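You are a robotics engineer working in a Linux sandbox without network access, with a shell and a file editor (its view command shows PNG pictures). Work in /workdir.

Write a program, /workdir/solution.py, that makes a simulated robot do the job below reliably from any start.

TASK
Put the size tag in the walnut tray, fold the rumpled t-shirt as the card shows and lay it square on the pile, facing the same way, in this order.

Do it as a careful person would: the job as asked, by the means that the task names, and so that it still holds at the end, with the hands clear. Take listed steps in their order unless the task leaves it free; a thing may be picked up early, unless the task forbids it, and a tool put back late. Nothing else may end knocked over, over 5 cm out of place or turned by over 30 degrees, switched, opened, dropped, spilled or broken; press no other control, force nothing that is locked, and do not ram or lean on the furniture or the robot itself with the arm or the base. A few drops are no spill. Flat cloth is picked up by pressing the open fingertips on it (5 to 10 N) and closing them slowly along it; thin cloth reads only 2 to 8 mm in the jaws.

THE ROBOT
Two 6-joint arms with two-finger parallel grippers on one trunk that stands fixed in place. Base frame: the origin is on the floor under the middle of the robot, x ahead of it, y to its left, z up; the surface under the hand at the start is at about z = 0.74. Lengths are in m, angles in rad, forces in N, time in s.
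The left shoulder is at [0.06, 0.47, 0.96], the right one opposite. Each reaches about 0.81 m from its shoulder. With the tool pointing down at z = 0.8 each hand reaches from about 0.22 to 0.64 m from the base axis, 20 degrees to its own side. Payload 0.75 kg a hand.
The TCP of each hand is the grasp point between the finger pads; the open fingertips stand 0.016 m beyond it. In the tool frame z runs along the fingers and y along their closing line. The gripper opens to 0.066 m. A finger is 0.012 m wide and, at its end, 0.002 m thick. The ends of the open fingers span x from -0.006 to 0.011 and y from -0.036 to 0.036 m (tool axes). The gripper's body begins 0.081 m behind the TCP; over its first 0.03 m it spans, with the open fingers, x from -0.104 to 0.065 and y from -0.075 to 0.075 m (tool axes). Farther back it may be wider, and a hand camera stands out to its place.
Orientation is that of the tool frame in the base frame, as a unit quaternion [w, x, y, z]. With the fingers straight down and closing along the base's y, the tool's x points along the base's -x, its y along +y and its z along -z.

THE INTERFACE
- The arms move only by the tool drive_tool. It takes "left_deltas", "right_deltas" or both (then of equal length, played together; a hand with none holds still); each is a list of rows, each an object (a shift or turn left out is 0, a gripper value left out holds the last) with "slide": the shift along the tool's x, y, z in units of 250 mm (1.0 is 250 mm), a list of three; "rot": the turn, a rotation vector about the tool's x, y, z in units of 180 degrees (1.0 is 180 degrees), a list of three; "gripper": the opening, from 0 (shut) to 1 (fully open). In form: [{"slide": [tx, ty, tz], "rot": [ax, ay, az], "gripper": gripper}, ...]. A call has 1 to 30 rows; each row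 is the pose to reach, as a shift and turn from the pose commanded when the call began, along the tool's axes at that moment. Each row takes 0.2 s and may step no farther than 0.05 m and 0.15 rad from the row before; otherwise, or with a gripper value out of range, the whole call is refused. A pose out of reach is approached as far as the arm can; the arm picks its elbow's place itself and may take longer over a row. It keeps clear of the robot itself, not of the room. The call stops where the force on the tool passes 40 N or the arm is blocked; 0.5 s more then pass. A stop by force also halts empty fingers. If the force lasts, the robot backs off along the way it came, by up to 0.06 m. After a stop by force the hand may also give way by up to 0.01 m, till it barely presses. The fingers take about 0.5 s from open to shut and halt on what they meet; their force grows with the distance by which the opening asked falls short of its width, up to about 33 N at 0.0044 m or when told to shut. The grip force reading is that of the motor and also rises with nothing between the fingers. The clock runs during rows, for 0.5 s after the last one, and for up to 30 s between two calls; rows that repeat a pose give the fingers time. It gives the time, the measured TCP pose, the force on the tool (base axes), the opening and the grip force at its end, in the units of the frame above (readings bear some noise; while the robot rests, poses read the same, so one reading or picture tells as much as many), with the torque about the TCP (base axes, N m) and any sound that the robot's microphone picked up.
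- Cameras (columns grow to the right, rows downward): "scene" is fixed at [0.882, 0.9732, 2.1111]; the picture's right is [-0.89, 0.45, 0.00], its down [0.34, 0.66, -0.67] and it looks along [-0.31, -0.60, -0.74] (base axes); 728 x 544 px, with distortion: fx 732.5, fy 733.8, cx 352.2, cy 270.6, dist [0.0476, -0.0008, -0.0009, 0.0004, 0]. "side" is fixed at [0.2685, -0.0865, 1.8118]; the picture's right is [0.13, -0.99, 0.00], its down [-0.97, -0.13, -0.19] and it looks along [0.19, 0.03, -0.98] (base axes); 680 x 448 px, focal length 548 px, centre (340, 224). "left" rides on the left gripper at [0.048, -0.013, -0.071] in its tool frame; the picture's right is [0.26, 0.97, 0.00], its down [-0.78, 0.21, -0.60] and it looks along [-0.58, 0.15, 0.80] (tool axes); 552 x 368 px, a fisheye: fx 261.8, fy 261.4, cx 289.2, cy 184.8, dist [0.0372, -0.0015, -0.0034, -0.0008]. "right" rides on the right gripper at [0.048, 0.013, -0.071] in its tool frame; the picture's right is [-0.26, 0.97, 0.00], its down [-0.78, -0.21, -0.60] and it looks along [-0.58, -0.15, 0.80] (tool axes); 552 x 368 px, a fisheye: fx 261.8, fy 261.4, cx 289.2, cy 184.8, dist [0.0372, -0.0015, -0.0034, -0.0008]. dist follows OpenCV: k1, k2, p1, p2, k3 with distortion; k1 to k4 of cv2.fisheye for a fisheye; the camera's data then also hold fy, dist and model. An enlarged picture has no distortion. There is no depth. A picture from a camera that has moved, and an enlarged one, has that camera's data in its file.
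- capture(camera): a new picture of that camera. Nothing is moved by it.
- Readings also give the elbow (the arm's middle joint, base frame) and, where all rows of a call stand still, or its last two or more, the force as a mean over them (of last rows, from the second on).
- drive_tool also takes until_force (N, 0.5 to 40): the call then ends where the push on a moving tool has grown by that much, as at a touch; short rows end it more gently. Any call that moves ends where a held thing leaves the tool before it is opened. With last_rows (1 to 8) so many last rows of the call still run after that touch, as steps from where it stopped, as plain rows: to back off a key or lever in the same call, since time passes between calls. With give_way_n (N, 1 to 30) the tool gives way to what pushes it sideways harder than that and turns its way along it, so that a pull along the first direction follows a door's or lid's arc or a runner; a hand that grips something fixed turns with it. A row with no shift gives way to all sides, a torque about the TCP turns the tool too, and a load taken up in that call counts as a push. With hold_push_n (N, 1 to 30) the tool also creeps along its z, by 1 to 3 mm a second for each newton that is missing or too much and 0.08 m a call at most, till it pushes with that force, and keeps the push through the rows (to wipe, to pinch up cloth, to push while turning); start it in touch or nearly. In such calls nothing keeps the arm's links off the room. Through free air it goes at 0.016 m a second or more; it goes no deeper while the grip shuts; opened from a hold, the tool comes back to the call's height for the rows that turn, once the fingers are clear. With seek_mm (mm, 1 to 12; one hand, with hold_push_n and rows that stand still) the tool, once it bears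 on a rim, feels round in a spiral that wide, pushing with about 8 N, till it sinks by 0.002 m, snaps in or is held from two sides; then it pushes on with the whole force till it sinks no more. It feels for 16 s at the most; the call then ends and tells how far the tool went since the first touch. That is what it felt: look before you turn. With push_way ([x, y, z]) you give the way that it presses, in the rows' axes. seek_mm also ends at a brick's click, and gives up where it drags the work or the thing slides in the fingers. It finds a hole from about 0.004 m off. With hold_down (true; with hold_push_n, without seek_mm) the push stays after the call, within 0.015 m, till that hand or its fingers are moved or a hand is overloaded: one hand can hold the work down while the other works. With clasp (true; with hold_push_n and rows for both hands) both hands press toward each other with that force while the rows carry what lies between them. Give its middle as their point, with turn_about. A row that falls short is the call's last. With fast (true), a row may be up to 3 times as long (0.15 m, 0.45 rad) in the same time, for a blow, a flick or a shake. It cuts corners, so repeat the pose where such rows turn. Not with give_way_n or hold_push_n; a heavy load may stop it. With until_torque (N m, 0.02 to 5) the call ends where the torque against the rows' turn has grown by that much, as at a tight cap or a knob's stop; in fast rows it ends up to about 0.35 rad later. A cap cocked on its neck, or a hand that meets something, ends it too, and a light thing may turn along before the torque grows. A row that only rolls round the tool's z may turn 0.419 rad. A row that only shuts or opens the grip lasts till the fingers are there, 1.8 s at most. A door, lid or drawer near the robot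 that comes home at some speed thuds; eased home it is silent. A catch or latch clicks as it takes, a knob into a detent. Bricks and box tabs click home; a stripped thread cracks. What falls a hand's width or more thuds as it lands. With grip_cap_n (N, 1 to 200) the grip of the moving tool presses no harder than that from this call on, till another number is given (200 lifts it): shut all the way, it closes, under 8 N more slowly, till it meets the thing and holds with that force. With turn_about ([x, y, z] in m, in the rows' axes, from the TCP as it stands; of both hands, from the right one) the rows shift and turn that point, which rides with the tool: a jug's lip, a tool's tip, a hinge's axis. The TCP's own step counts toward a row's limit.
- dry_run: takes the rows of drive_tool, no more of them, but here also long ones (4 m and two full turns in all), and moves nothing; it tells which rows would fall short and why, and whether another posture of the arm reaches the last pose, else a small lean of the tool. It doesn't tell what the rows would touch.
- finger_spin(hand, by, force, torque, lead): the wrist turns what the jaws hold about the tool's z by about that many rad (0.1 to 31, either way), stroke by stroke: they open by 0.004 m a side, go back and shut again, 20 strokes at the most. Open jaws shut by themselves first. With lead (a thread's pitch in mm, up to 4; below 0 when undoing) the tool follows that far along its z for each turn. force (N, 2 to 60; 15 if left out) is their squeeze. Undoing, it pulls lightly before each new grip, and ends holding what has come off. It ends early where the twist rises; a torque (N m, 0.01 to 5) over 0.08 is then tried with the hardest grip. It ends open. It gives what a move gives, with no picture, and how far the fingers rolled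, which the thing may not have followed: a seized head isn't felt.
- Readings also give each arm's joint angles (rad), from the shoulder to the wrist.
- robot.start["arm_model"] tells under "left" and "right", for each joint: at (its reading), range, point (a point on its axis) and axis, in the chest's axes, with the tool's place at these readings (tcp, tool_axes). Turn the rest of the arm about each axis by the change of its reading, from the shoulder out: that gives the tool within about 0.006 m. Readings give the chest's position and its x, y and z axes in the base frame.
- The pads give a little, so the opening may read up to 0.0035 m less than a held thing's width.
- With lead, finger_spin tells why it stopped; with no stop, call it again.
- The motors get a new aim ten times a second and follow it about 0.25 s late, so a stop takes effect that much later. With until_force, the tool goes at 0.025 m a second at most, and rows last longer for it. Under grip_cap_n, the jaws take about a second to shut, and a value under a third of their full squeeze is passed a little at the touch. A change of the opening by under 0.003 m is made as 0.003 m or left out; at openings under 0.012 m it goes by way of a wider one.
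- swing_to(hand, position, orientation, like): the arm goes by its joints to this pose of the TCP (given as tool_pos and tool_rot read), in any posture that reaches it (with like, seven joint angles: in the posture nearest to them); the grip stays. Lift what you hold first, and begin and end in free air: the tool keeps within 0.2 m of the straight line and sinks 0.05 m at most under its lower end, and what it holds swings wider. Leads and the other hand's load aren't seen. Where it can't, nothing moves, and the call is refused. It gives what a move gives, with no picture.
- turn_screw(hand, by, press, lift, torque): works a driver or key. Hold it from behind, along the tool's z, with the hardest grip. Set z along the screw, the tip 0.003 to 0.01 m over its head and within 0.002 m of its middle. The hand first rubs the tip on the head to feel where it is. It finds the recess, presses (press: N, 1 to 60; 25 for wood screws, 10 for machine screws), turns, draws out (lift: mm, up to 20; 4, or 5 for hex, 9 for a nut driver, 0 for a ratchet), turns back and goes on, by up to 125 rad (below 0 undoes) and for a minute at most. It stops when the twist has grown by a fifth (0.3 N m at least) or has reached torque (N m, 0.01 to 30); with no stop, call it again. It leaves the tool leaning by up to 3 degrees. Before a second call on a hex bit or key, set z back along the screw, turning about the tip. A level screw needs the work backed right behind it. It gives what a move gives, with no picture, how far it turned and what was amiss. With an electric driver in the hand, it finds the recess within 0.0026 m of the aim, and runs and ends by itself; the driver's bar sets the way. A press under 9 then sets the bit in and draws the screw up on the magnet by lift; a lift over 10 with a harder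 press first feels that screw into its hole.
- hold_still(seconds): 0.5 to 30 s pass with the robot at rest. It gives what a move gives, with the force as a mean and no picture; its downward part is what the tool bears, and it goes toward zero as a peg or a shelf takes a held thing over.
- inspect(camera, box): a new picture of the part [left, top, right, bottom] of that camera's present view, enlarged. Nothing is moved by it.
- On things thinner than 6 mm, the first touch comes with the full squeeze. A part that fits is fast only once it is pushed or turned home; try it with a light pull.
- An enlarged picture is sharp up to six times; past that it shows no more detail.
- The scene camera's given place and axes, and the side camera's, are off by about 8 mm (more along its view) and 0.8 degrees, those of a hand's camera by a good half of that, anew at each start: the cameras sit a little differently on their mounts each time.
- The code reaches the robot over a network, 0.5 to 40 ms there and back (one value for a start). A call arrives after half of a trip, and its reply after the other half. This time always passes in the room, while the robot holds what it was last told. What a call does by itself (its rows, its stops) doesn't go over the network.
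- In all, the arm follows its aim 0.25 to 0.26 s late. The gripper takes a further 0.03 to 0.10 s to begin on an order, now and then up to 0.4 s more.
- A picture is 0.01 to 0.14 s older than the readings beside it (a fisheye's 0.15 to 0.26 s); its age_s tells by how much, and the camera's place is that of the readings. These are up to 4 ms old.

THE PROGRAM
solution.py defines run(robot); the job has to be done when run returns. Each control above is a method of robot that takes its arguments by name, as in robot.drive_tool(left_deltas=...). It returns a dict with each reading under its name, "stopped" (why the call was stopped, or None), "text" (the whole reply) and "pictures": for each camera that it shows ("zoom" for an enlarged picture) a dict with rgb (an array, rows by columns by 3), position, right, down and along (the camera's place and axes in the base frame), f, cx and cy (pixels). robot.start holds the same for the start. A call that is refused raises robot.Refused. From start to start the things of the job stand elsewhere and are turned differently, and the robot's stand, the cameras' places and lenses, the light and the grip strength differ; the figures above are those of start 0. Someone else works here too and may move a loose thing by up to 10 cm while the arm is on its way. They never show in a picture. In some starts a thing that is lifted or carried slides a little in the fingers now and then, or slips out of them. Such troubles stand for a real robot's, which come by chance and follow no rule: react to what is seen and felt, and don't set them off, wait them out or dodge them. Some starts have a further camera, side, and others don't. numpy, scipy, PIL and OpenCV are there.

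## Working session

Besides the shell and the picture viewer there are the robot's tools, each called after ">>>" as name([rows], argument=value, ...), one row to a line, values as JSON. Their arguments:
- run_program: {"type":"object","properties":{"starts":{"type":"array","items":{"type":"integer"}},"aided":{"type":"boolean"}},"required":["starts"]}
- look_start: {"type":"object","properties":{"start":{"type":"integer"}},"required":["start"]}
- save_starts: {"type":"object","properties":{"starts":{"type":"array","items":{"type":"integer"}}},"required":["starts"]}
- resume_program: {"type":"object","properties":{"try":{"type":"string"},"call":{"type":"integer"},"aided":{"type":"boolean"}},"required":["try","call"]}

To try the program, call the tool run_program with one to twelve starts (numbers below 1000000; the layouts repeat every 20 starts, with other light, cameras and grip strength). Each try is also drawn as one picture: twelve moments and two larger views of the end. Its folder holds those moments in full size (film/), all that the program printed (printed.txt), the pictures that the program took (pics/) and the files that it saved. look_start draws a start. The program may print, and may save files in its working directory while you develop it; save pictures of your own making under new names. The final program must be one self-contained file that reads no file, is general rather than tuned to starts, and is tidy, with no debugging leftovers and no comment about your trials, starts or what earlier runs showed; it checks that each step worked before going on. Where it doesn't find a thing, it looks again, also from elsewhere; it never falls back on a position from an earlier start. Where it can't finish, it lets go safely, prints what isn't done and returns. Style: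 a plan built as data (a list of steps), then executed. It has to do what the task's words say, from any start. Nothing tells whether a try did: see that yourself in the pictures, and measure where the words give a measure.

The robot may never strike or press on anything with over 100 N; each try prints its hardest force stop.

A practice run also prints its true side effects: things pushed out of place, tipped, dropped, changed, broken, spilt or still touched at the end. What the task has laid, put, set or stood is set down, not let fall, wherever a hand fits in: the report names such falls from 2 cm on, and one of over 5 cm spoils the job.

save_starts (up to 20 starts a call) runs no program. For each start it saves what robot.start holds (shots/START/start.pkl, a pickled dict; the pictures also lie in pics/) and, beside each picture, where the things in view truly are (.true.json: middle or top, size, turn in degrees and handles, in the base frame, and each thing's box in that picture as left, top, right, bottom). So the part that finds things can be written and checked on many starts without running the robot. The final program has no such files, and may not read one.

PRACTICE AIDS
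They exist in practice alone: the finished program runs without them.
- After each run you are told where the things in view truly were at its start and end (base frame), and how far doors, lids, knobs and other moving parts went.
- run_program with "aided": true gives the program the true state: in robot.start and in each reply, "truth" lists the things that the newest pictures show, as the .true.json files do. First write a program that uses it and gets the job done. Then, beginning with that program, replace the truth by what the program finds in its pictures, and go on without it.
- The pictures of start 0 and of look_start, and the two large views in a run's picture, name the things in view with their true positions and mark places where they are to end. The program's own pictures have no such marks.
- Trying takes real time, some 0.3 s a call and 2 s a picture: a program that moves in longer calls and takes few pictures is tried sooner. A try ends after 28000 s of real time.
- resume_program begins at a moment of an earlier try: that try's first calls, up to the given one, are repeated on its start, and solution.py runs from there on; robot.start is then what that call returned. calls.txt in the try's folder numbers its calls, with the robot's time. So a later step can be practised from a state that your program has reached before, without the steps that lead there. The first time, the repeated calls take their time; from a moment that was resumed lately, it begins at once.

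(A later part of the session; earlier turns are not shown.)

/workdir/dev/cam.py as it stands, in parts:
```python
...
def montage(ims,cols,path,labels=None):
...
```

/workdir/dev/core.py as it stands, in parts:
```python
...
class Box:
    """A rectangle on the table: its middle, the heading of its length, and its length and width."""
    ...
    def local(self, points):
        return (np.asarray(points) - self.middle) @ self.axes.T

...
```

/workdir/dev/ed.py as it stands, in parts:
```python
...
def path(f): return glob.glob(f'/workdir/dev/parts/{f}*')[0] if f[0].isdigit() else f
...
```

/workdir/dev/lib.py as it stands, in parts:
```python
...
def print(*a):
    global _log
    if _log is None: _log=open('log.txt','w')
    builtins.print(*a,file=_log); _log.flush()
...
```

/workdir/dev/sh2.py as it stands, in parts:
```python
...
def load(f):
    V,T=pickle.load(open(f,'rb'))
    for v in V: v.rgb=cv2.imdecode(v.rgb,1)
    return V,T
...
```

```bash
cd /workdir/dev; python3 dig.py 025 fetch 121 123 124 127 128 130 131 132 133 134 138 139 | cut -c1-700
```

```text
025_start121 
 fetch@163 pile .446 -.284 -5.3 .209 .179 .547 -.291 -4.6 .96 v08_fetch T .452 -.287 .771 -95.0 .462 -.289 .75 -98.0 bearing .007 slide .446 -.284 -5.3 to .405 -.12 -17.2 .446 -.284 .798 -.092 -. . .405 -.12 .798 -.3 -. . bears .001 .002 -.007 -.001 .010 .018 -2.5 -1.4 15.8 slid .004 .001 -.006 -.009 .02 .006 -.010 .010 -.018 -. -. -. -1.0 -9.2 12.5 pile .408 -.136 -16.8 .218 .204 .505 -.151 -17.1 .96 v09_fetch T .415 -.126 .771 -108.0 .423 -.166 .75 -108.0 OK
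025_start123 
 fetch@174 pile .399 -.268 -22.8 .21 .179 .493 -.306 -22.5 .96 v09_fetch T .409 -.263 .771 -113.0 .419 -.259 .75 -115.0 bearing .004 slide .399 -.268 -22.8 to .405 -.12 -17.2 .399 -.268 .798 -.397 -. . .405 -.12 .798 -.3 -. . bears .001 -. -.007 .006 .002 .051 -4.3 -2.5 17.5 slid .002 -.001 -.004 .004 .010 .041 -.001 .011 .006 . -. -. -4.7 -8.6 8.2 pile .406 -.136 -17.9 .215 .207 .504 -.154 -18.4 .96 v10_fetch T .416 -.118 .771 -108.0 .42 -.156 .75 -112.0 OK
025_start124 
 fetch@177 pile .560 -.342 -5.1 .21 .178 .660 -.349 -4.7 .96 v09_fetch T .567 -.344 .771 -96.0 .577 -.346 .75 -98.0 bearing .007 slide .560 -.342 -5.1 to .419 -.114 -17.2 .560 -.342 .798 -.089 -. . .419 -.114 .798 -.3 -. . bears -.001 -.000 -.006 .007 -.014 -.002 -7.6 -2.5 11.1 slid .004 -.000 -.007 -.034 .008 -.006 -.011 .011 -.008 -. . . 5.6 2.0 7.8 pile .427 -.115 -14.3 .211 .182 .525 -.139 -12.2 .96 v10_fetch T .434 -.12 .771 -103.0 .446 -.126 .75 -106.0 OK
025_start127 
 fetch@188 pile .500 -.408 26.3 .209 .178 .591 -.361 26.8 .96 v09_fetch T .509 -.4 .771 -63.0 .515 -.395 .75 -66.0 bearing .007 slide .500 -.408 26.3 to .405 -.12 -17.2 .500 -.408 .798 .459 -. -. .405 -.12 .798 -.3 -. . bears .003 .002 -.008 -.011 .015 .018 -5.3 -1.3 17.6 slid .001 .004 -.007 -.004 .034 .007 -.017 .016 -.020 -. . . .9 -7.6 14.9 pile .403 -.122 -12.9 .21 .185 .503 -.140 -12.5 .96 v10_fetch T .407 -.116 .771 -103.0 .414 -.136 .75 -103.0 OK
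025_start128 
 fetch@223 pile .515 -.359 -1.3 .21 .179 .617 -.360 -.7 .96 v12_fetch T .526 -.356 .771 -91.0 .536 -.354 .75 -94.0 bearing .01 slide .515 -.359 -1.3 to .405 -.12 -17.2 .515 -.359 .798 -.023 -. . .405 -.12 .798 -.3 -. . bears .001 .000 -.008 .012 -.003 -.000 -8.3 -2.1 20.0 slid .001 .004 -.007 -.005 .023 -.003 -.021 .022 -.015 . . -. 1.8 -7.8 20.1 pile .415 -.148 -10.3 .234 .232 .508 -.140 -10.9 .96 v13_fetch T .416 -.119 .771 -101.0 .441 -.194 .75 -101.0 FAIL 
 fetch@247 bearing .01 slide .415 -.148 -10.3 to .405 -.12 -17.2 .415 -.148 .798 -.180 -. . .405 -.12 .798 -.3 -. . bears . .001 -.007 .005 -.000 -.001 -4.8 -4.0 19.4 slid .008 -.004 -.006 -.029 .016 -.004 -.014 .015 -.014 . . -. 2.0 -6.0 12.5 PRINT After trying to bring the pile within reach of both hands the pile is not to be seen. FAIL 
 fetch@272 bearing .01 slide .405 -.12 -17.2 to .405 -.12 -17.2 .405 -.12 .798 -.3 -. . .405 -.12 .798 -.3 -. . bears . .001 -.007 .003 -.005 .004 -3.5 -2.8 19.7 slid .000 .001 -.007 .001 -.003 .004 .001 .001 -.015 . . . -3.4 -3.4 20.5 PRINT After trying to bring the pile within reach of both hands the pile is not to be seen. FAIL 
 fetch@296 bearing .01 slide .405 -.12 -17.2 to .405 -.12 -17.2 .405 -.12 .798 -.3 -. . .405 -.12 .798 -.3 -. . bears .001 .001 -.006 .003 .001 .002 -2.2 -2.9 16.6 slid .001 .001 -.006 .003 .001 .002 .001 .001 -.013 . . -. -2.3 -2.9 16.1 PRINT After trying to bring the pile within reach of both hands the pile is not to be seen. FAIL
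025_start130 
 fetch@187 pile .544 -.373 -10.8 .211 .181 .643 -.390 -10.3 .96 v09_fetch T .553 -.374 .771 -101.0 .563 -.377 .75 -103.0 bearing .007 slide .544 -.373 -10.8 to .416 -.116 -17.2 .544 -.373 .798 -.189 -. . .416 -.116 .798 -.3 -. . bears .001 .001 -.008 -.004 -.008 -.001 -6.7 -1.5 13.3 slid .003 -.000 -.020 .004 -.009 -.012 .008 .002 -.012 . . -. -5.7 -5.8 1.4 pile .431 -.139 -14.1 .199 .17 .529 -.162 -14.2 .96 v10_fetch T .553 -.374 .768 -101.0 .559 -.369 .75 -105.0 FAIL 
 fetch@211 bearing .007 slide .431 -.139 -14.1 to .416 -.116 -17.2 .431 -.139 .798 -.247 -. . .416 -.116 .798 -.3 -. . bears .001 -.000 -.027 -.001 -.006 -.007 -2.7 -2.4 6.3 slid .002 .001 -.028 -.022 .000 -.009 -.006 .009 -.025 -. -. -. 2.3 -2.0 7.8 pile .417 -.120 -14.8 .199 .168 .516 -.143 -14.2 .96 v11_fetch T .553 -.374 .768 -101.0 .559 -.369 .75 -105.0 OK
025_start131 
 fetch@162 pile .387 -.345 -27.2 .211 .18 .478 -.389 -26.9 .96 v08_fetch T .391 -.344 .771 -117.0 .4 -.34 .75 -120.0 bearing .01 slide .387 -.345 -27.2 to .405 -.12 -17.2 .387 -.345 .798 -.475 -. . .405 -.12 .798 -.3 -. . bears .001 .002 -.007 .002 .015 .015 -9.9 -4.1 32.9 <STOPPED drive_tool 176.8 stopped in row 2 (right hand): the force on the tool passed its limit at 47 N (the readings are> slid -.015 -.218 -.006 -.175 .020 .020 -.015 -.218 -.006 -.175 .020 .020 4.4 3.3 5.5 pile .389 -.340 -27.2 .211 .179 .480 -.385 -27.3 .96 v09_fetch T .394 -.34 .771 -118.0 .4 -.339 .75 -120.0 FAIL 
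 fetch@184 bearing .01 slide .389 -.340 -27.2 to .405 -.12 -17.2 .389 -.340 .798 -.474 -. . .405 -.12 .798 -.3 -. . bears .002 .002 -.007 .005 .002 .002 -5.7 -1.9 27.2 slid .008 .000 -.006 -.008 .019 -.002 -.015 .019 -.015 . -. -. 2.7 -7.7 19.3 PRINT After trying to bring the pile within reach of both hands the pile is not to be seen. FAIL 
 fetch@210 bearing .01 slide .405 -.12 -17.2 to .405 -.12 -17.2 .405 -.12 .798 -.3 -. . .405 -.12 .798 -.3 -. . bears .000 .001 -.006 -.002 -.004 -.005 -4.5 -4.4 16.1 slid .001 .001 -.006 -.002 -.002 -.005 .002 .001 -.012 . -. -. -4.1 -3.0 15.8 pile .399 -.16 -13.8 .214 .238 .500 -.159 -16.4 .96 v13_fetch T .407 -.128 .771 -107.0 .407 -.206 .75 -114.0 FAIL 
 fetch@233 bearing .01 slide .399 -.16 -13.8 to .405 -.12 -17.2 .399 -.16 .798 -.240 -. . .405 -.12 .798 -.3 -. . bears .001 .002 -.007 .006 -.003 -.003 -5.2 -4.4 19.9 slid .010 -.005 -.006 -.020 .013 -.004 -.008 .013 -.014 . -. -. .8 -9.1 17.7 pile .411 -.129 -18.6 .217 .239 .512 -.135 -20.0 .96 v15_fetch T .421 -.099 .771 -110.0 .416 -.173 .75 -118.0 OK
025_start132 
 fetch@265 pile .452 -.321 10.5 .211 .18 .552 -.299 11.2 .96 v13_fetch T .459 -.321 .771 -80.0 .47 -.309 .75 -82.0 bearing .004 slide .452 -.321 10.5 to .405 -.12 -17.2 .452 -.321 .798 .183 -. -. .405 -.12 .798 -.3 -. . bears .001 .002 -.006 -.006 .010 .009 -1.9 -.3 9.3 slid .004 .001 -.006 -.007 .009 .001 -.007 .011 -.014 . . . -4.4 -8.9 7.6 pile .403 -.146 -8.7 .216 .226 .504 -.139 -10.6 .96 v14_fetch T .411 -.124 .771 -102.0 .418 -.188 .75 -99.0 FAIL 
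 fetch@289 bearing .004 slide .403 -.146 -8.7 to .405 -.12 -17.2 .403 -.146 .798 -.152 -. . .405 -.12 .798 -.3 -. . bears .000 .001 -.006 -.005 .007 .009 -1.6 -1.3 10.0 slid .007 -.004 -.007 -.016 .014 .002 -.010 .009 -.017 . . . -2.4 -9.3 13.0 pile .411 -.125 -14.8 .215 .228 .512 -.130 -16.5 .96 v15_fetch T .421 -.104 .771 -107.0 .422 -.166 .75 -104.0 OK
025_start133 
 fetch@182 pile .417 -.370 17.9 .21 .179 .513 -.336 18.7 .96 v09_fetch T .419 -.367 .771 -72.0 .428 -.357 .75 -74.0 bearing .007 slide .417 -.370 17.9 to .405 -.12 -17.2 .417 -.370 .798 .312 -. -. .405 -.12 .798 -.3 -. . bears .001 .001 -.007 -.009 .008 .017 -6.8 -1.4 22.2 slid .004 .002 -.007 -.006 .018 .008 -.011 .011 -.018 -. . -. -2.2 -7.7 10.9 pile .399 -.138 -8.4 .209 .216 .503 -.132 -8.1 .96 v10_fetch T .404 -.117 .771 -98.0 .394 -.169 .75 -98.0 FAIL 
 fetch@206 bearing .007 slide .399 -.138 -8.4 to .405 -.12 -17.2 .399 -.138 .798 -.146 -. . .405 -.12 .798 -.3 -. . bears .002 .002 -.008 -.003 .013 .015 -2.9 -3.2 16.9 slid .007 -.004 -.009 -.017 .012 -.001 -.006 .007 -.021 -. -. -. -6.7 -13.8 18.9 pile .407 -.126 -12.5 .209 .217 .511 -.127 -11.9 .96 v11_fetch T .412 -.106 .771 -102.0 .399 -.157 .75 -102.0 OK
025_start134 
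 fetch@197 pile .480 -.271 -4.2 .21 .178 .582 -.274 -2.5 .96 v09_fetch T .485 -.272 .771 -93.0 .495 -.272 .75 -96.0 bearing .01 slide .480 -.271 -4.2 to .405 -.12 -17.2 .480 -.271 .798 -.072 -. . .405 -.12 .798 -.3 -. . bears .001 .002 -.007 -.011 .008 .012 -5.1 -2.8 19.9 slid .007 -.002 -.009 -.000 .029 .015 -.011 .007 -.023 -. -. -. 2.7 -4.6 12.5 pile .418 -.155 -9.8 .238 .22 .507 -.146 -11.7 .96 v10_fetch T .412 -.13 .765 -102.0 tilt 9 .493 -.269 .75 -96.0 FAIL 
 fetch@220 bearing .01 slide .418 -.155 -9.8 to .405 -.12 -17.2 .418 -.155 .798 -.170 -. . .405 -.12 .798 -.3 -. . bears .001 .002 -.007 -.009 .010 .013 -3.4 -1.2 18.4 slid .002 .005 -.008 -.008 .023 .009 -.019 .017 -.023 -. -. -. .6 -7.4 16.9 PRINT After trying to bring the pile within reach of both hands the pile is not to be seen. FAIL 
 fetch@246 bearing .01 slide .405 -.12 -17.2 to .405 -.12 -17.2 .405 -.12 .798 -.3 -. . .405 -.12 .798 -.3 -. . bears .001 .002 -.007 -.008 .014 .015 -3.2 -4.0 19.6 slid .002 .002 -.008 -.010 .017 .018 -.002 -.003 -.024 -. -. -. -5.2 -5.1 19.4 PRINT After trying to bring the pile within reach of both hands the pile is not to be seen. FAIL 
 fetch@271 bearing .01 slide .405 -.12 -17.2 to .405 -.12 -17.2 .405 -.12 .798 -.3 -. . .405 -.12 .798 -.3 -. . bears .001 -.000 -.007 -.008 .012 .013 -8.5 -5.9 20.5 slid .001 .000 -.007 -.010 .012 .013 -.002 -.005 -.024 -. -. -. -5.4 -4.1 19.4 PRINT After trying to bring the pile within reach of both hands the pile is not to be seen. FAIL
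025_start138 
 fetch@186 pile .473 -.423 -30.5 .211 .18 .562 -.472 -29.8 .96 v09_fetch T .477 -.421 .771 -120.0 .486 -.418 .75 -123.0 bearing .004 slide .473 -.423 -30.5 to .405 -.12 -17.2 .473 -.423 .798 -.532 -. . .405 -.12 .798 -.3 -. . bears .002 .002 -.006 -.003 .009 .006 -1.5 .1 11.3 slid .003 .000 -.009 -.006 .005 -.002 .001 .003 -.014 -. -. -. -7.2 -6.9 8.3 pile .400 -.154 -24.3 .21 .227 .503 -.17 -26.3 .96 v10_fetch T .414 -.125 .764 -117.0 tilt 9 .463 -.296 .75 -122.0 OK
025_start139 
 fetch@221 pile .51 -.402 -2.3 .211 .18 .612 -.403 -1.5 .96 v11_fetch T .514 -.405 .771 -92.0 .524 -.404 .75 -95.0 bearing .007 slide .51 -.402 -2.3 to .422 -.114 -17.2 .51 -.402 .798 -.040 -. . .422 -.114 .798 -.3 -. . bears .001 .001 -.007 -.005 -.001 -.002 -5.6 -1.3 16.3 slid .004 .002 -.007 -.026 .011 -.004 -.013 .017 -.012 . -. -. .7 -7.4 13.6 pile .423 -.117 -14.2 .21 .179 .522 -.142 -14.3 .96 v12_fetch T .428 -.122 .771 -105.0 .437 -.129 .75 -107.0 OK
```

```bash
cd /workdir/dev; python3 dig.py 025 pass,stow,clear,spread,hem,side 121 123 124 127 128 130 131 132 133 134 138 139 | sed 's/v[0-9]*_[a-z]* T top//g' | grep -v "^ clear\|^ pass@[0-9]* s" | cut -c1-420; grep -a -A12 CRASH ../runs/025_start131/log.txt | tail -5
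```

```text
025_start121 
 stow@50 s0.7 hover .280 -.080 -.0 v02_pass T .28 -.08 .749 180.0 took left .039 .000 -.002 .001 -.007 .005 -.001 put left .039 .001 -.002 .001 -.005 .005 -.015 1.0 .3 2.7 tray .452 .409 15.4 v03_stow T .458 .407 .751 -74.0 .454 .405 .754 -164.0 s0.84 s0.84 tag .448 .406 16.5 v03_stow T .454 .405 .754 -164.0 OK 
 spread@71 shirt .47 .99 None None  .843 p4.9/4.4 d2.1/4.4 shirt .94 .05 .338 -.042 -167.1 -.352 .094 .002 -8 -4 -12 -23 -40  .778 OK 
 hem@104 p2.3/3.6 d2.3/3.4 shirt .94 .07 .328 .033 -177.3 -.205 -.018 .002 13 19 14 13 10  .77 OK 
 side@128 seam -.1 -.034 -.183 p7.8/5.2 d4.9/4.4 shirt .93 .06 .354 .027 -88.5 -.204 -.017 .002 10 21 18 16 14  .767 OK
025_start123 
 stow@49 s0.54 hover .285 -.108 60.8 v02_pass T .287 -.102 .749 -120.0 took left .039 .001 . .001 .000 .009 .007 put left .039 .001 -.001 .000 -.006 .014 -.011 .8 .7 4.8 tray .356 .358 -57.9 v03_stow T .352 .361 .751 -57.0 .35 .36 .754 -58.0 s0.91 s0.91 tag .355 .357 -59.2 v03_stow T .35 .36 .754 -58.0 OK 
 spread@87 shirt .22 .07 None None  .843 <STOPPED drive_tool 100.0 stopped in row 1 (left hand): the force on the tool passed its limit at 40 N (the readings are > p2.3/3.5 d2.3/3.2 shirt .94 .08 .319 -.027 -165.3 -.370 .196 .002 -8 -7 -15 -28 -45  .784 OK 
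 hem@116 p2.3/2.5 d2.3/2.5 shirt .95 .05 .340 .056 -178.5 -.197 .003 .002 4 6 2 -1 -5  .77 OK 
 side@139 seam -.1 -.034 -.180 p6.7/6.2 d6.2/4.6 <note 164.2 ["right hand out of reach, approached as far as the arm can: row 1 (row 1: the arm can't take that pose from > shirt .94 .05 .357 .025 -87.9 -.199 -.027 .002 9 16 17 15 12  .768 OK
025_start124 
 stow@51 s0.62 hover .367 -.038 2.2 v02_pass T .371 -.038 .749 -179.0 took left .039 -.001 .000 -.001 -.003 .002 -.001 put left .039 .001 -.002 .001 -.001 .002 -.011 -2.2 1.3 8.7 tray .494 .338 52.7 v03_stow T .499 .336 .751 -127.0 .497 .333 .754 142.0 s0.81 s0.82 tag .494 .335 -38.4 v03_stow T .497 .333 .754 142.0 OK 
 spread@87 shirt .24 .28 None None  .843 p2.6/4.1 <STOPPED drive_tool 109.7 stopped in row 7 (left hand): the force on the tool passed its limit at 40 N (the readings are > d!2.2/4.1 shirt .94 .04 .367 -.054 -170.8 -.370 .043 .003 -6 -3 -12 -24 -37  .777 OK 
 hem@119 p2.6/2.2 d2.2/2.2 shirt .94 .02 .376 -.005 -177.5 -.194 .063 .002 27 30 18 15 9  .778 OK 
 side@143 seam -.1 -.034 -.181 p5.6/5.9 d5.2/4.1 shirt .94 .05 .379 .024 -89.1 -.194 .035 .001 25 39 40 39 37  .771 OK
025_start127 
 stow@51 s0.53 hover .286 -.076 .0 v02_pass T .284 -.074 .749 1.0 took left .039 .001 -.002 .001 -.002 .008 -.004 put left .039 -.000 -.001 .003 -.000 .010 -.008 .8 -.1 13.4 tray .425 .365 -57.0 v03_stow T .416 .366 .751 -57.0 .418 .367 .754 -57.0 s0.85 s0.85 tag .423 .363 -57.7 v03_stow T .418 .367 .754 -57.0 OK 
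 spread@88 shirt .19 .07 None None  .843 p6.7/4.2 d2.0/4.2 shirt .94 .07 .289 .017 176.3 -.323 -.085 .001 -6 -3 -7 -17 -29  .773 OK 
 hem@127 p2.2/3.1 d2.2/3.1 shirt .95 .06 .322 -.002 -179.7 -.204 .027 .001 10 17 15 13 10  .769 OK 
 side@151 seam -.1 -.034 -.189 p4.8/6.2 d4.2/5.0 shirt .94 .05 .355 .022 -89.9 -.205 .001 .003 10 18 13 11 7  .766 OK
025_start128 
 stow@86 s0.57 hover .284 -.081 .0 v05_pass T .283 -.081 .749 -180.0 took left .039 .001 -.000 -.004 .000 -.004 .012 put left .039 .001 -.001 .004 .002 .006 -.008 -2.7 .9 19.4 tray .347 .352 -79.5 v06_stow T .351 .353 .751 -79.0 .354 .349 .754 -169.0 s0.88 s0.9 tag .352 .348 11.1 v06_stow T .354 .349 .754 -169.0 OK 
 spread@123 shirt .18 .04 None None  .843 p7.9/2.4 <STOPPED drive_tool 149.7 stopped in row 4 (right hand): the force on the tool passed its limit at 40 N (the readings are> d!2.0/2.4 shirt .95 .07 .282 .020 176.5 -.347 -.040 .002 -9 -7 -10 -19 -29  .777 OK 
 hem@162 p2.4/3.7 d2.4/3.7 shirt .95 .04 .336 -.011 -178.0 -.195 .021 .001 28 32 33 30 27  .764 OK 
 side@184 seam -.1 -.034 -.182 p6.3/6.4 d5.4/4.7 shirt .93 .04 .349 .019 -88.3 -.196 .044 .003 8 30 30 29 27  .767 OK
025_start130 
 stow@51 s0.61 hover .380 -.043 .8 v02_pass T .378 -.043 .749 .0 took left .039 -.000 .002 -.002 -.003 .004 -.004 put left .039 .001 -.002 -.001 -.001 -.002 -.011 1.2 .1 2.6 tray .394 .245 11.1 v03_stow T .4 .24 .751 -79.0 .397 .245 .754 -79.0 s0.78 s0.77 tag .392 .249 -79.0 v03_stow T .397 .245 .754 -79.0 OK 
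 spread@88 shirt .12 .01 None None  .843 p2.4/3.1 <STOPPED drive_tool 113.7 stopped in row 5 (left hand): the force on the tool passed its limit at 40 N (the readings are > d!2.4/3.1 shirt .92 .04 .396 -.095 -164.7 -.344 .267 .002 -5 -5 -52 -53 -54  .772 OK 
 hem@127 p2.4/2.9 d2.4/2.9 shirt .94 .07 .376 -.002 -177.5 -.200 .023 .001 17 11 -14 -26 -36  .773 OK 
 side@150 seam -.1 -.034 -.183 p6.2/6.0 d4.3/5.5 shirt .92 .03 .383 .024 -85.1 -.201 .021 .002 9 22 19 18 16  .769 OK
025_start131 
 stow@48 s0.56 hover .278 -.079 1.8 v02_pass T .276 -.074 .749 -179.0 took left .039 .002 -.000 -.001 -.000 .014 -.000 put left .039 -. -.001 .001 .002 .015 -.007 .1 .3 10.4 tray .427 .407 1.6 v03_stow T .424 .411 .751 -88.0 .418 .408 .754 -177.0 s0.89 s0.89 tag .422 .405 2.0 v03_stow T .418 .408 .754 -177.0 OK 
 spread@70 shirt .51 1.01 None None  .843 p2.2/3.5 d1.9/3.2 shirt .95 .05 .290 -.039 -175.0 -.373 .059 .001 -7 -2 -7 -18 -38  .771 OK 
 hem@104 p2.7/2.4 d2.4/2.4 shirt .94 .04 .333 .006 -177.9 -.204 .032 .002 9 22 23 21 20  .774 OK 
 side@127 seam -.1 -.034 -.187 p4.3/5.7 d3.5/5.1 shirt .93 .01 .353 .024 -88.7 -.208 .031 .003 -1 22 18 16 15  .773 OK
025_start132 
 stow@51 s0.7 hover .282 -.079 .7 v02_pass T .279 -.082 .749 -180.0 PRINT Trying to put the size tag in the tray the size tag was missed. tray .526 .265 -69.3 v03_stow T .531 .261 .751 -69.0 .311 -.143 .749 -169.0 s0.38 tray .525 .266 -69.2 v04_stow T .531 .261 .751 -69.0 .311 -.143 .749 -169.0 s0.38 s0.58 s0.59 tag .307 -.142 8.7 v04_stow T .311 -.143 .749 -169.0 FAIL 
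 stow@98 s0.66 hover .282 -.081 1.2 v05_pass T .28 -.084 .749 180.0 took left .039 .002 .002 -.002 .003 .007 -.004 put left .039 -.001 -.002 -.000 .002 .004 -.015 1.6 -1.3 3.6 tray .524 .269 -69.7 v06_stow T .53 .264 .751 -70.0 .521 .263 .754 -160.0 s0.88 s0.86 tag .516 .267 20.3 v06_stow T .521 .263 .754 -160.0 OK 
 spread@135 shirt .54 .95 None None  .843 p3.2/6.8 d2.9/3.6 shirt .91 .13 .305 -.087 -164.1 -.347 .212 .002 -6 -10 -26 -48 -49  .774 FAIL 
 spread@173 p4.3/4.3 d3.6/3.6 shirt .95 .03 .228 .015 176.0 -.413 -.006 .001 -4 -10 -16 -19 -26  .772 OK 
 hem@202 p3.6/2.9 d3.2/2.9 shirt .95 .07 .329 -.004 -175.8 -.207 .051 .002 1 3 -2 -10 -20  .774 OK 
 side@227 seam -.1 -.034 -.191 p5.0/6.1 d4.7/5.0 shirt .95 .04 .360 .040 -85.5 -.211 -.014 .002 2 6 6 4 2  .776 OK
025_start133 
 stow@50 s0.64 hover .285 -.074 -.0 v02_pass T .281 -.076 .749 .0 took left .039 .000 .001 -.000 .004 .008 -.002 put left .039 .001 -.002 -.000 -.001 .005 -.012 .3 .3 3.8 tray .344 .336 -59.1 v03_stow T .338 .334 .751 -58.0 .336 .334 .754 -60.0 s0.88 s0.87 tag .344 .336 -60.7 v03_stow T .336 .334 .754 -60.0 OK 
 spread@86 shirt .51 .94 None None  .843 p2.5/3.2 d2.3/3.0 shirt .94 .05 .323 -.072 -167.0 -.353 .192 .005 -5 -3 -9 -21 -37  .77 OK 
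 hem@114 p2.1/3.0 d1.6/2.8 shirt .95 .03 .326 .004 -179.9 -.203 . . -6 10 -8 -7 -18  .777 OK 
 side@137 seam -.1 -.034 -.185 p4.8/3.9 p4.4 d3.9/3.7 shirt .94 .03 .371 .036 -84.2 -.210 -.06 .001 -2 16 5 6 -4  .774 OK
025_start134 
 stow@51 s0.72 hover .285 -.076 1.7 v02_pass T .277 -.079 .749 -180.0 took left .039 .001 -.001 -.000 .002 .005 -.003 put left .039 .002 -.002 .003 -.002 .004 -.015 -3.0 .2 12.4 tray .412 .290 70.3 v03_stow T .414 .284 .751 -110.0 .41 .284 .754 161.0 s0.87 s0.86 tag .409 .289 -18.6 v03_stow T .41 .284 .754 161.0 OK 
 spread@90 shirt .49 .99 None None  .843 p6.0/8.4 d2.2/3.6 shirt .88 .13 .346 -.055 -161.2 -.349 .314 .002 -5 -20 -54 -54 -66  .776 OK 
 hem@129 p3.1/0.5 p5.8 d2.9/3.6 shirt .94 .09 .332 .051 -179.9 -.205 -.039 .002 9 1 -5 -17 -31  .77 OK 
 side@164 seam -.1 -.034 -.184 p4.8/5.3 d4.6/4.8 shirt .94 .05 .356 .025 -88.0 -.206 -.097 .003 11 13 4 -1 -4  .771 OK
025_start138 
 stow@52 s0.66 hover .278 .074 .0 v02_pass T .277 .073 .749 -179.0 took left .039 -.000 .001 -.000 -.001 .007 -.012 put left .039 -.001 -.001 .001 -.004 .009 -.015 -.9 .4 6.7 tray .349 .252 78.0 v03_stow T .346 .251 .751 -102.0 .347 .25 .754 169.0 s0.86 s0.85 tag .353 .251 -11.9 v03_stow T .347 .25 .754 169.0 OK 
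 spread@90 shirt .22 .10 None None  .843 p2.4/3.5 d1.9/3.0 shirt .94 .05 .344 -.100 -163.6 -.350 .240 .001 -7 -17 -49 -49 -50  .773 OK 
 hem@123 p1.8/3.7 d1.8/3.4 shirt .93 .02 .331 -.002 -177.9 -.206 -.013 .002 -2 23 6 1 -6  .779 OK 
 side@147 seam -.1 -.034 -.186 p4.0/4.8 d4.0/4.3 shirt .92 .10 .365 .026 -86.2 -.221 -.118 .001 -4 19 6 -3 -13  .778 OK
025_start139 
 stow@75 s0.59 hover .371 -.043 59.0 v04_pass T .369 -.047 .749 -121.0 took left .039 -.001 .001 -.001 .009 -.003 .007 put left .039 .000 -.001 -. .002 -.008 -.004 .7 1.0 3.2 tray .425 .321 -1.2 v05_stow T .429 .316 .751 -91.0 .431 .317 .754 .0 s0.77 s0.74 tag .429 .322 .0 v05_stow T .431 .317 .754 .0 OK 
 spread@113 shirt .23 .08 None None  .843 p2.4/4.8 <STOPPED drive_tool 141.0 stopped in row 5 (left hand): the force on the tool passed its limit at 40 N (the readings are > d!2.4/4.2 shirt .94 .03 .361 -.052 -170.7 -.365 .102 .002 -6 -2 -10 -26 -51  .772 OK 
 hem@154 p2.4/3.3 d2.4/3.6 shirt .94 .05 .379 -.002 -178.0 -.193 -.052 .004 0 -1 -8 -17 -21  .773 OK 
 side@178 seam -.1 -.034 -.179 p7.2/5.4 d6.6/4.2 shirt .93 .05 .385 .028 -89.7 -.198 .035 .005 -8 24 23 21 21  .769 OK
    return step.check(scene)
           ~~~~~~~~~~^^^^^^^
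  File "/workdir/dev/core.py", line 1401, in lies_square
    offset, beyond = scene.top.local(frame.world(*PRINT_MIDDLE)) - PRINT_MIDDLE, scene.pile.distance(scene.shirt.outline).max()
                     ^^^^^^^^^^^^^^^
```

```bash
cd /workdir/dev; cat > va.py <<'EOF'
import sys,glob,pickle,numpy as np,cv2,re,os
import core as C
np.set_printoptions(linewidth=200,precision=3,suppress=True)
def rows(run,k):
    d=f'/workdir/runs/{run}_start{k}'; V={0:None}
    for l in open(d+'/log.txt'):
        if l.startswith('variant'): w=l.split(); V[int(w[1])]=w[2:]
    for i,p in V.items():
        f=f'{d}/z_lay{i}_side.pkl'
        if not os.path.exists(f): f=f.replace('side','scene')
        if not os.path.exists(f): continue
        Z,T=pickle.load(open(f,'rb')); yield i,p,Z,T
if __name__=='__main__':
  for k in sys.argv[2:]:
    for i,p,Z,T in rows(sys.argv[1],k):
        B=C.Box(T['top']['centre'][:2],np.radians(T['top']['yaw']+90)); s=T['shirt']; cc=np.array(s['corners']); c=B.local(cc[:,:2]); o=np.argsort(np.arctan2(c[:,1],c[:,0])); oc=B.local(np.array(s['own_corners'])[:,:2])
        print(k,i,' '.join('%4d'%(1000*float(v)) for v in p[:5]) if p else ' '*24,p and p[5][0],'| '+' '.join('%4d,%4d,z%3d'%(*(1000*a),1000*(z-.782)) for a,z in zip(c[o][:2],cc[o][:2,2])),'| own w',' '.join('%4d'%(1000*w) for w in oc[:,1]),'top %d'%(1000*(s['top_z']-.782)),'neck %d,%d'%tuple(1000*B.local(s['neck'][:2])))
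EOF
python3 va.py 025 121 123 124 127 132 133 139
```

```text
121 0                          None |  -65, -86,z 42  112, -73,z 14 | own w   24  -12   11  -45 top 61 neck 98,4
121 1  -35  187 -125   22   18 T |  -81, -86,z 44  111, -67,z 23 | own w   21    2   39  -43 top 60 neck 99,-1
121 2  -14  166 -102   28   -4 T | -101, -51,z 49  110, -60,z 31 | own w   24   11   55  -47 top 69 neck 98,5
121 3    0  180  -85   34    7 T |  -95, -55,z 47   99, -72,z 29 | own w   21   29   65  -35 top 65 neck 99,4
121 4   -7  173 -113    5  -10 T |  -88, -89,z 37   93, -82,z 29 | own w   23   16   40  -40 top 66 neck 99,5
121 5  -42  145 -107    0   12 T |  -80,-107,z 23  114, -46,z 27 | own w   21   19    6  -49 top 62 neck 99,3
121 6  -21  152  -90   40    1 T |  -86, -93,z 34  106, -58,z 30 | own w   16   19   29  -51 top 76 neck 97,0
121 7  -28  159  -96   11   24 T |  -91, -76,z 28   79, -89,z 33 | own w   13   23   48  -54 top 71 neck 95,-3
121 8  -50  195 -119   17   30 T |  -81,-105,z 27  102, -73,z 30 | own w   16   -7   33  -40 top 71 neck 96,-1
121 9  -25  172 -100   20    8 T |  -81,-105,z 15   94, -86,z  5 | own w    7    7   46  -65 top 52 neck 98,0
123 0                          None | -105, -88,z 16   96, -89,z 19 | own w   -7  -27  -16  -58 top 48 neck 90,-15
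123 1  -50  159 -113   28    1 T |  -96,-106,z 22   91, -99,z  6 | own w  -16  -23    8  -72 top 52 neck 86,-23
123 2   -7  180 -107   11   30 T | -109, -71,z 12   93, -86,z  5 | own w  -20    2   71  -70 top 52 neck 85,-26
123 3  -21  145  -90   22  -10 T | -105, -83,z  8   86, -98,z -5 | own w  -22  -24   32  -54 top 55 neck 87,-25
123 4  -35  166  -96   40   24 T | -102, -70,z 15   83, -99,z  0 | own w  -24  -19   44  -57 top 58 neck 84,-25
123 5    0  195 -125   34   12 T | -105, -89,z 19   93, -93,z 10 | own w  -24  -16   53  -80 top 49 neck 87,-26
123 6  -28  173 -102   17    7 T | -108, -83,z 14   82,-100,z -1 | own w  -24  -22   45  -76 top 55 neck 87,-26
123 7  -42  187  -85    0   18 T | -108, -88,z 15   69,-107,z  3 | own w  -12  -23   33  -57 top 52 neck 87,-28
123 8  -14  152 -119    5   -4 T |  -93, -96,z  9   97, -89,z 11 | own w  -24  -13   25  -70 top 50 neck 89,-25
123 9  -25  172 -100   20    8 T | -105, -89,z 11   93, -81,z 13 | own w  -35   13   11  -57 top 58 neck 88,-25
124 0                          None |  -80, -46,z 41  112, -76,z -6 | own w   18    3   11  -31 top 52 neck 109,4
124 1  -50  180 -119   34   24 T |  -83, -64,z 42  104, -85,z  8 | own w   13  -10   46  -45 top 57 neck 105,1
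124 2   -7  195 -102   28   12 T |  -88, -48,z 32  115, -64,z  5 | own w   13   24   76  -32 top 48 neck 108,5
124 3  -35  187 -113   22   30 T |  -91, -55,z 31  111, -73,z  6 | own w   13    6   70  -40 top 51 neck 108,4
124 4  -42  173 -107   17   -4 T |  -85, -82,z 38  104, -85,z  8 | own w   11  -13   24  -45 top 55 neck 106,0
124 5  -14  159  -96    0    7 T |  -93, -45,z 41  116, -62,z 10 | own w   14   27   90  -29 top 47 neck 106,0
124 6    0  152  -90   11   18 T |  -83, -28,z 16  117, -51,z  5 | own w  -19   58  105    4 top 52 neck 108,1
124 7  -28  145 -125    5    1 T |  -80, -78,z 23  122, -47,z -1 | own w  -20   34   31  -27 top 47 neck 113,4
124 8  -21  166  -85   40  -10 T |  -87, -66,z 29   89, -82,z 13 | own w  -23   43   49   -2 top 55 neck 113,2
124 9  -25  172 -100   20    8 T | -101, -46,z 29   88, -83,z  7 | own w  -27   39   66  -22 top 56 neck 110,0
127 0                          None |  -98, -56,z 26  107, -59,z  7 | own w    7   10  -14  -41 top 51 neck 99,2
127 1  -35  195 -102   34   -4 T |  -82, -85,z 30  103, -73,z  0 | own w    3   -7   38  -39 top 46 neck 98,-1
127 2  -28  152 -119    5   24 T | -102, -59,z 29   97, -62,z 12 | own w    6    4   76  -47 top 57 neck 96,0
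127 3  -14  145  -90   11   18 T | -100, -63,z 27   86, -79,z  9 | own w    2   11   76  -31 top 52 neck 98,0
127 4    0  187  -85    0    7 T | -105, -55,z 24   90, -65,z  9 | own w   29   23   91  -10 top 50 neck 101,8
127 5   -7  159 -107   17   12 T |  -87, -59,z 30  113, -50,z 16 | own w    1   34  101  -33 top 46 neck 102,4
127 6  -50  180 -113   40  -10 T | -107,-108,z 10   79,-102,z  4 | own w   -5  -12   16  -54 top 42 neck 103,2
127 7  -42  173 -125   22   30 T | -108, -75,z 29   85, -79,z 20 | own w  -14   17   60  -47 top 56 neck 97,0
127 8  -21  166  -96   28    1 T | -126, -45,z 30  113, -51,z  8 | own w  -23   43   61  -35 top 49 neck 100,2
127 9  -25  172 -100   20    8 T | -139, -75,z -9   86, -86,z  9 | own w   17   49   58  -34 top 49 neck 97,3
132 0                          None |  -76, -77,z 39   84, -80,z 45 | own w   51    7   42  -32 top 71 neck 95,5
132 1  -35  152  -90   22   12 T |  -97, -61,z 41   69, -90,z 33 | own w   52   24   51  -28 top 72 neck 93,3
132 2  -14  159 -119   11   30 T | -112, -18,z 44  101, -52,z 41 | own w   54   49   99  -27 top 63 neck 97,10
132 3  -28  145 -107    0    1 T |  -88, -77,z 36   81, -88,z 28 | own w   48   23   57  -34 top 66 neck 94,0
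132 4   -7  187 -102   17   18 T | -100, -66,z 29   97, -68,z 25 | own w   53   42   91  -30 top 54 neck 99,8
132 5  -21  180  -85    5    7 T |  -96, -68,z 36  102, -70,z 27 | own w   53   32   77  -20 top 62 neck 103,9
132 6  -42  195 -113   40   -4 T |  -84, -91,z 41   88, -87,z 42 | own w   47   11   34  -28 top 78 neck 100,8
132 7    0  173  -96   34   24 T | -101, -36,z 42   95, -61,z 40 | own w   45   49   97  -28 top 66 neck 98,6
132 8  -50  166 -125   28  -10 T |  -80,-108,z 39   85, -89,z 45 | own w   41    0   28  -33 top 72 neck 98,3
132 9  -25  172 -100   20    8 T |  -92, -61,z 44   83, -78,z 33 | own w   44   28   70  -34 top 73 neck 96,4
133 0                          None |  -83, -81,z 34  109, -83,z 29 | own w   42  -18  -13  -26 top 52 neck 120,8
133 1  -50  195 -119   11   24 T |  -92, -82,z 35   96, -98,z 20 | own w   23   -5   17  -12 top 54 neck 120,4
133 2  -35  159 -125   22    7 T |  -90, -75,z 32  100, -86,z 25 | own w   16    4   39  -33 top 58 neck 120,5
133 3    0  166 -102    5   18 T |  -94, -41,z 29  107, -62,z 23 | own w   20   35   93  -10 top 57 neck 118,2
133 4  -42  152  -96   17   30 T | -108, -48,z 23   98, -77,z 19 | own w   14   16   60  -27 top 60 neck 118,2
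133 5  -21  145  -90   28  -10 T | -113, -75,z 20  101, -76,z 18 | own w  -14   27   38  -40 top 68 neck 116,3
133 6  -28  187  -85    0    1 T | -121, -72,z 34  102, -79,z 16 | own w  -22   50   43    5 top 63 neck 123,12
133 7  -14  173 -107   40   12 T | -122, -51,z 34  110, -52,z 27 | own w    3   81   72  -38 top 74 neck 122,7
133 8   -7  180 -113   34   -4 T | -133, -46,z  7  106, -49,z 37 | own w   -9   78   66  -44 top 70 neck 128,11
133 9  -25  172 -100   20    8 T | -140, -48,z  9  110, -63,z 34 | own w  -23   70   44  -45 top 69 neck 130,11
139 0                          None |  -91, -72,z  9  109, -75,z  0 | own w    8   -2   34  -52 top 63 neck 94,4
139 1  -50  145  -90   40   18 T | -101, -74,z  6  103, -69,z 11 | own w    2    3   42  -35 top 56 neck 89,0
139 2   -7  152  -96    0   12 T | -111, -34,z 41  104, -55,z 12 | own w    9   30   97  -28 top 48 neck 90,2
139 3  -14  166 -102   28  -10 T |  -98, -68,z 29  104, -70,z  9 | own w    2   14   49  -48 top 50 neck 93,2
139 4  -28  195 -119   17    7 T | -104, -63,z 23   99, -80,z  3 | own w   14   -2   59  -52 top 47 neck 94,3
139 5  -42  180 -113   22   24 T | -106, -53,z 23   96, -75,z 12 | own w    0    1   44  -56 top 49 neck 89,0
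139 6  -35  173 -107    5    1 T | -116, -59,z 30   71, -88,z  9 | own w   -2   19   50  -49 top 46 neck 91,-1
139 7    0  159  -85   11   -4 T | -115, -35,z 24   98, -56,z 14 | own w   -9   39   84  -23 top 56 neck 91,0
139 8  -21  187 -125   34   30 T | -110, -54,z 30   83, -80,z  9 | own w  -11   27   74  -49 top 53 neck 92,1
139 9  -25  172 -100   20    8 T | -109, -63,z 26   79, -82,z  9 | own w  -12   37   67  -36 top 53 neck 92,-3
```

```bash
cd /workdir/dev; cat > vz.py <<'EOF'
from va import *
from sh2 import montage
ims=[];lab=[]
for a in sys.argv[4:]:
    k,*names=a.split(':')
    for n in names:
        f=f'/workdir/runs/{sys.argv[1]}_start{k}/z_{n}.pkl'
        if not os.path.exists(f): continue
        Z,T=pickle.load(open(f,'rb')); im=cv2.imdecode(Z['rgb'],1); s=int(sys.argv[3]); H,W=im.shape[:2]; c=0.12
        im=cv2.resize(im[int(c*H):int((1-c)*H),int(c*W):int((1-c)*W)],(s,s),interpolation=cv2.INTER_AREA); ims.append(np.uint8(255*(im/255/max(np.percentile(im,98)/255,0.5)).clip(0,1)**0.8)); lab.append(k+' '+n)
montage(ims,int(sys.argv[2]),'/workdir/v/a.png',lab)
EOF
ls ../runs/025_start124/z_* | tr '\n' ' '; python3 vz.py 025 4 320 124:lay0_side:lay0_scene:lay3_scene:lay9_scene 139:lay0_side:lay0_scene:lay6_scene:lay9_scene 127:lay0_side:lay0_scene:lay6_scene:before2_scene
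```

```text
../runs/025_start124/z_before2_scene.pkl ../runs/025_start124/z_before2_side.pkl ../runs/025_start124/z_before3_scene.pkl ../runs/025_start124/z_before3_side.pkl ../runs/025_start124/z_before4_scene.pkl ../runs/025_start124/z_before4_side.pkl ../runs/025_start124/z_end_scene.pkl ../runs/025_start124/z_end_side.pkl ../runs/025_start124/z_lay0_scene.pkl ../runs/025_start124/z_lay0_side.pkl ../runs/025_start124/z_lay1_scene.pkl ../runs/025_start124/z_lay1_side.pkl ../runs/025_start124/z_lay2_side.pkl ../runs/025_start124/z_lay3_side.pkl ../runs/025_start124/z_lay4_scene.pkl ../runs/025_start124/z_lay4_side.pkl ../runs/025_start124/z_lay5_side.pkl ../runs/025_start124/z_lay6_side.pkl ../runs/025_start124/z_lay7_scene.pkl ../runs/025_start124/z_lay7_side.pkl ../runs/025_start124/z_lay8_side.pkl ../runs/025_start124/z_lay9_side.pkl 
```

View /workdir/v/a.png

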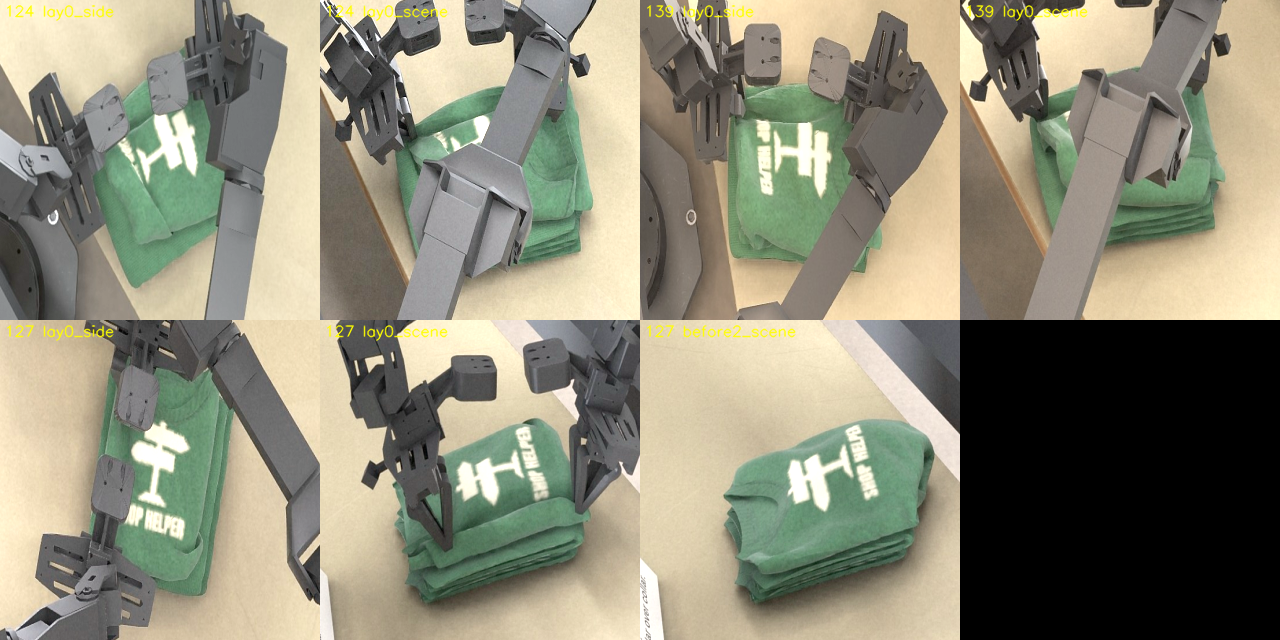

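```bash
cd /workdir/dev; python3 vz.py 025 5 300 139:lay0_side:lay1_side:lay2_side:lay3_side:lay4_side:lay5_side:lay6_side:lay7_side:lay8_side:before2_side 127:lay0_side:lay1_side:lay2_side:lay3_side:lay4_side:lay5_side:lay6_side:lay7_side:lay8_side:before2_side
```

```text
(no output)
```

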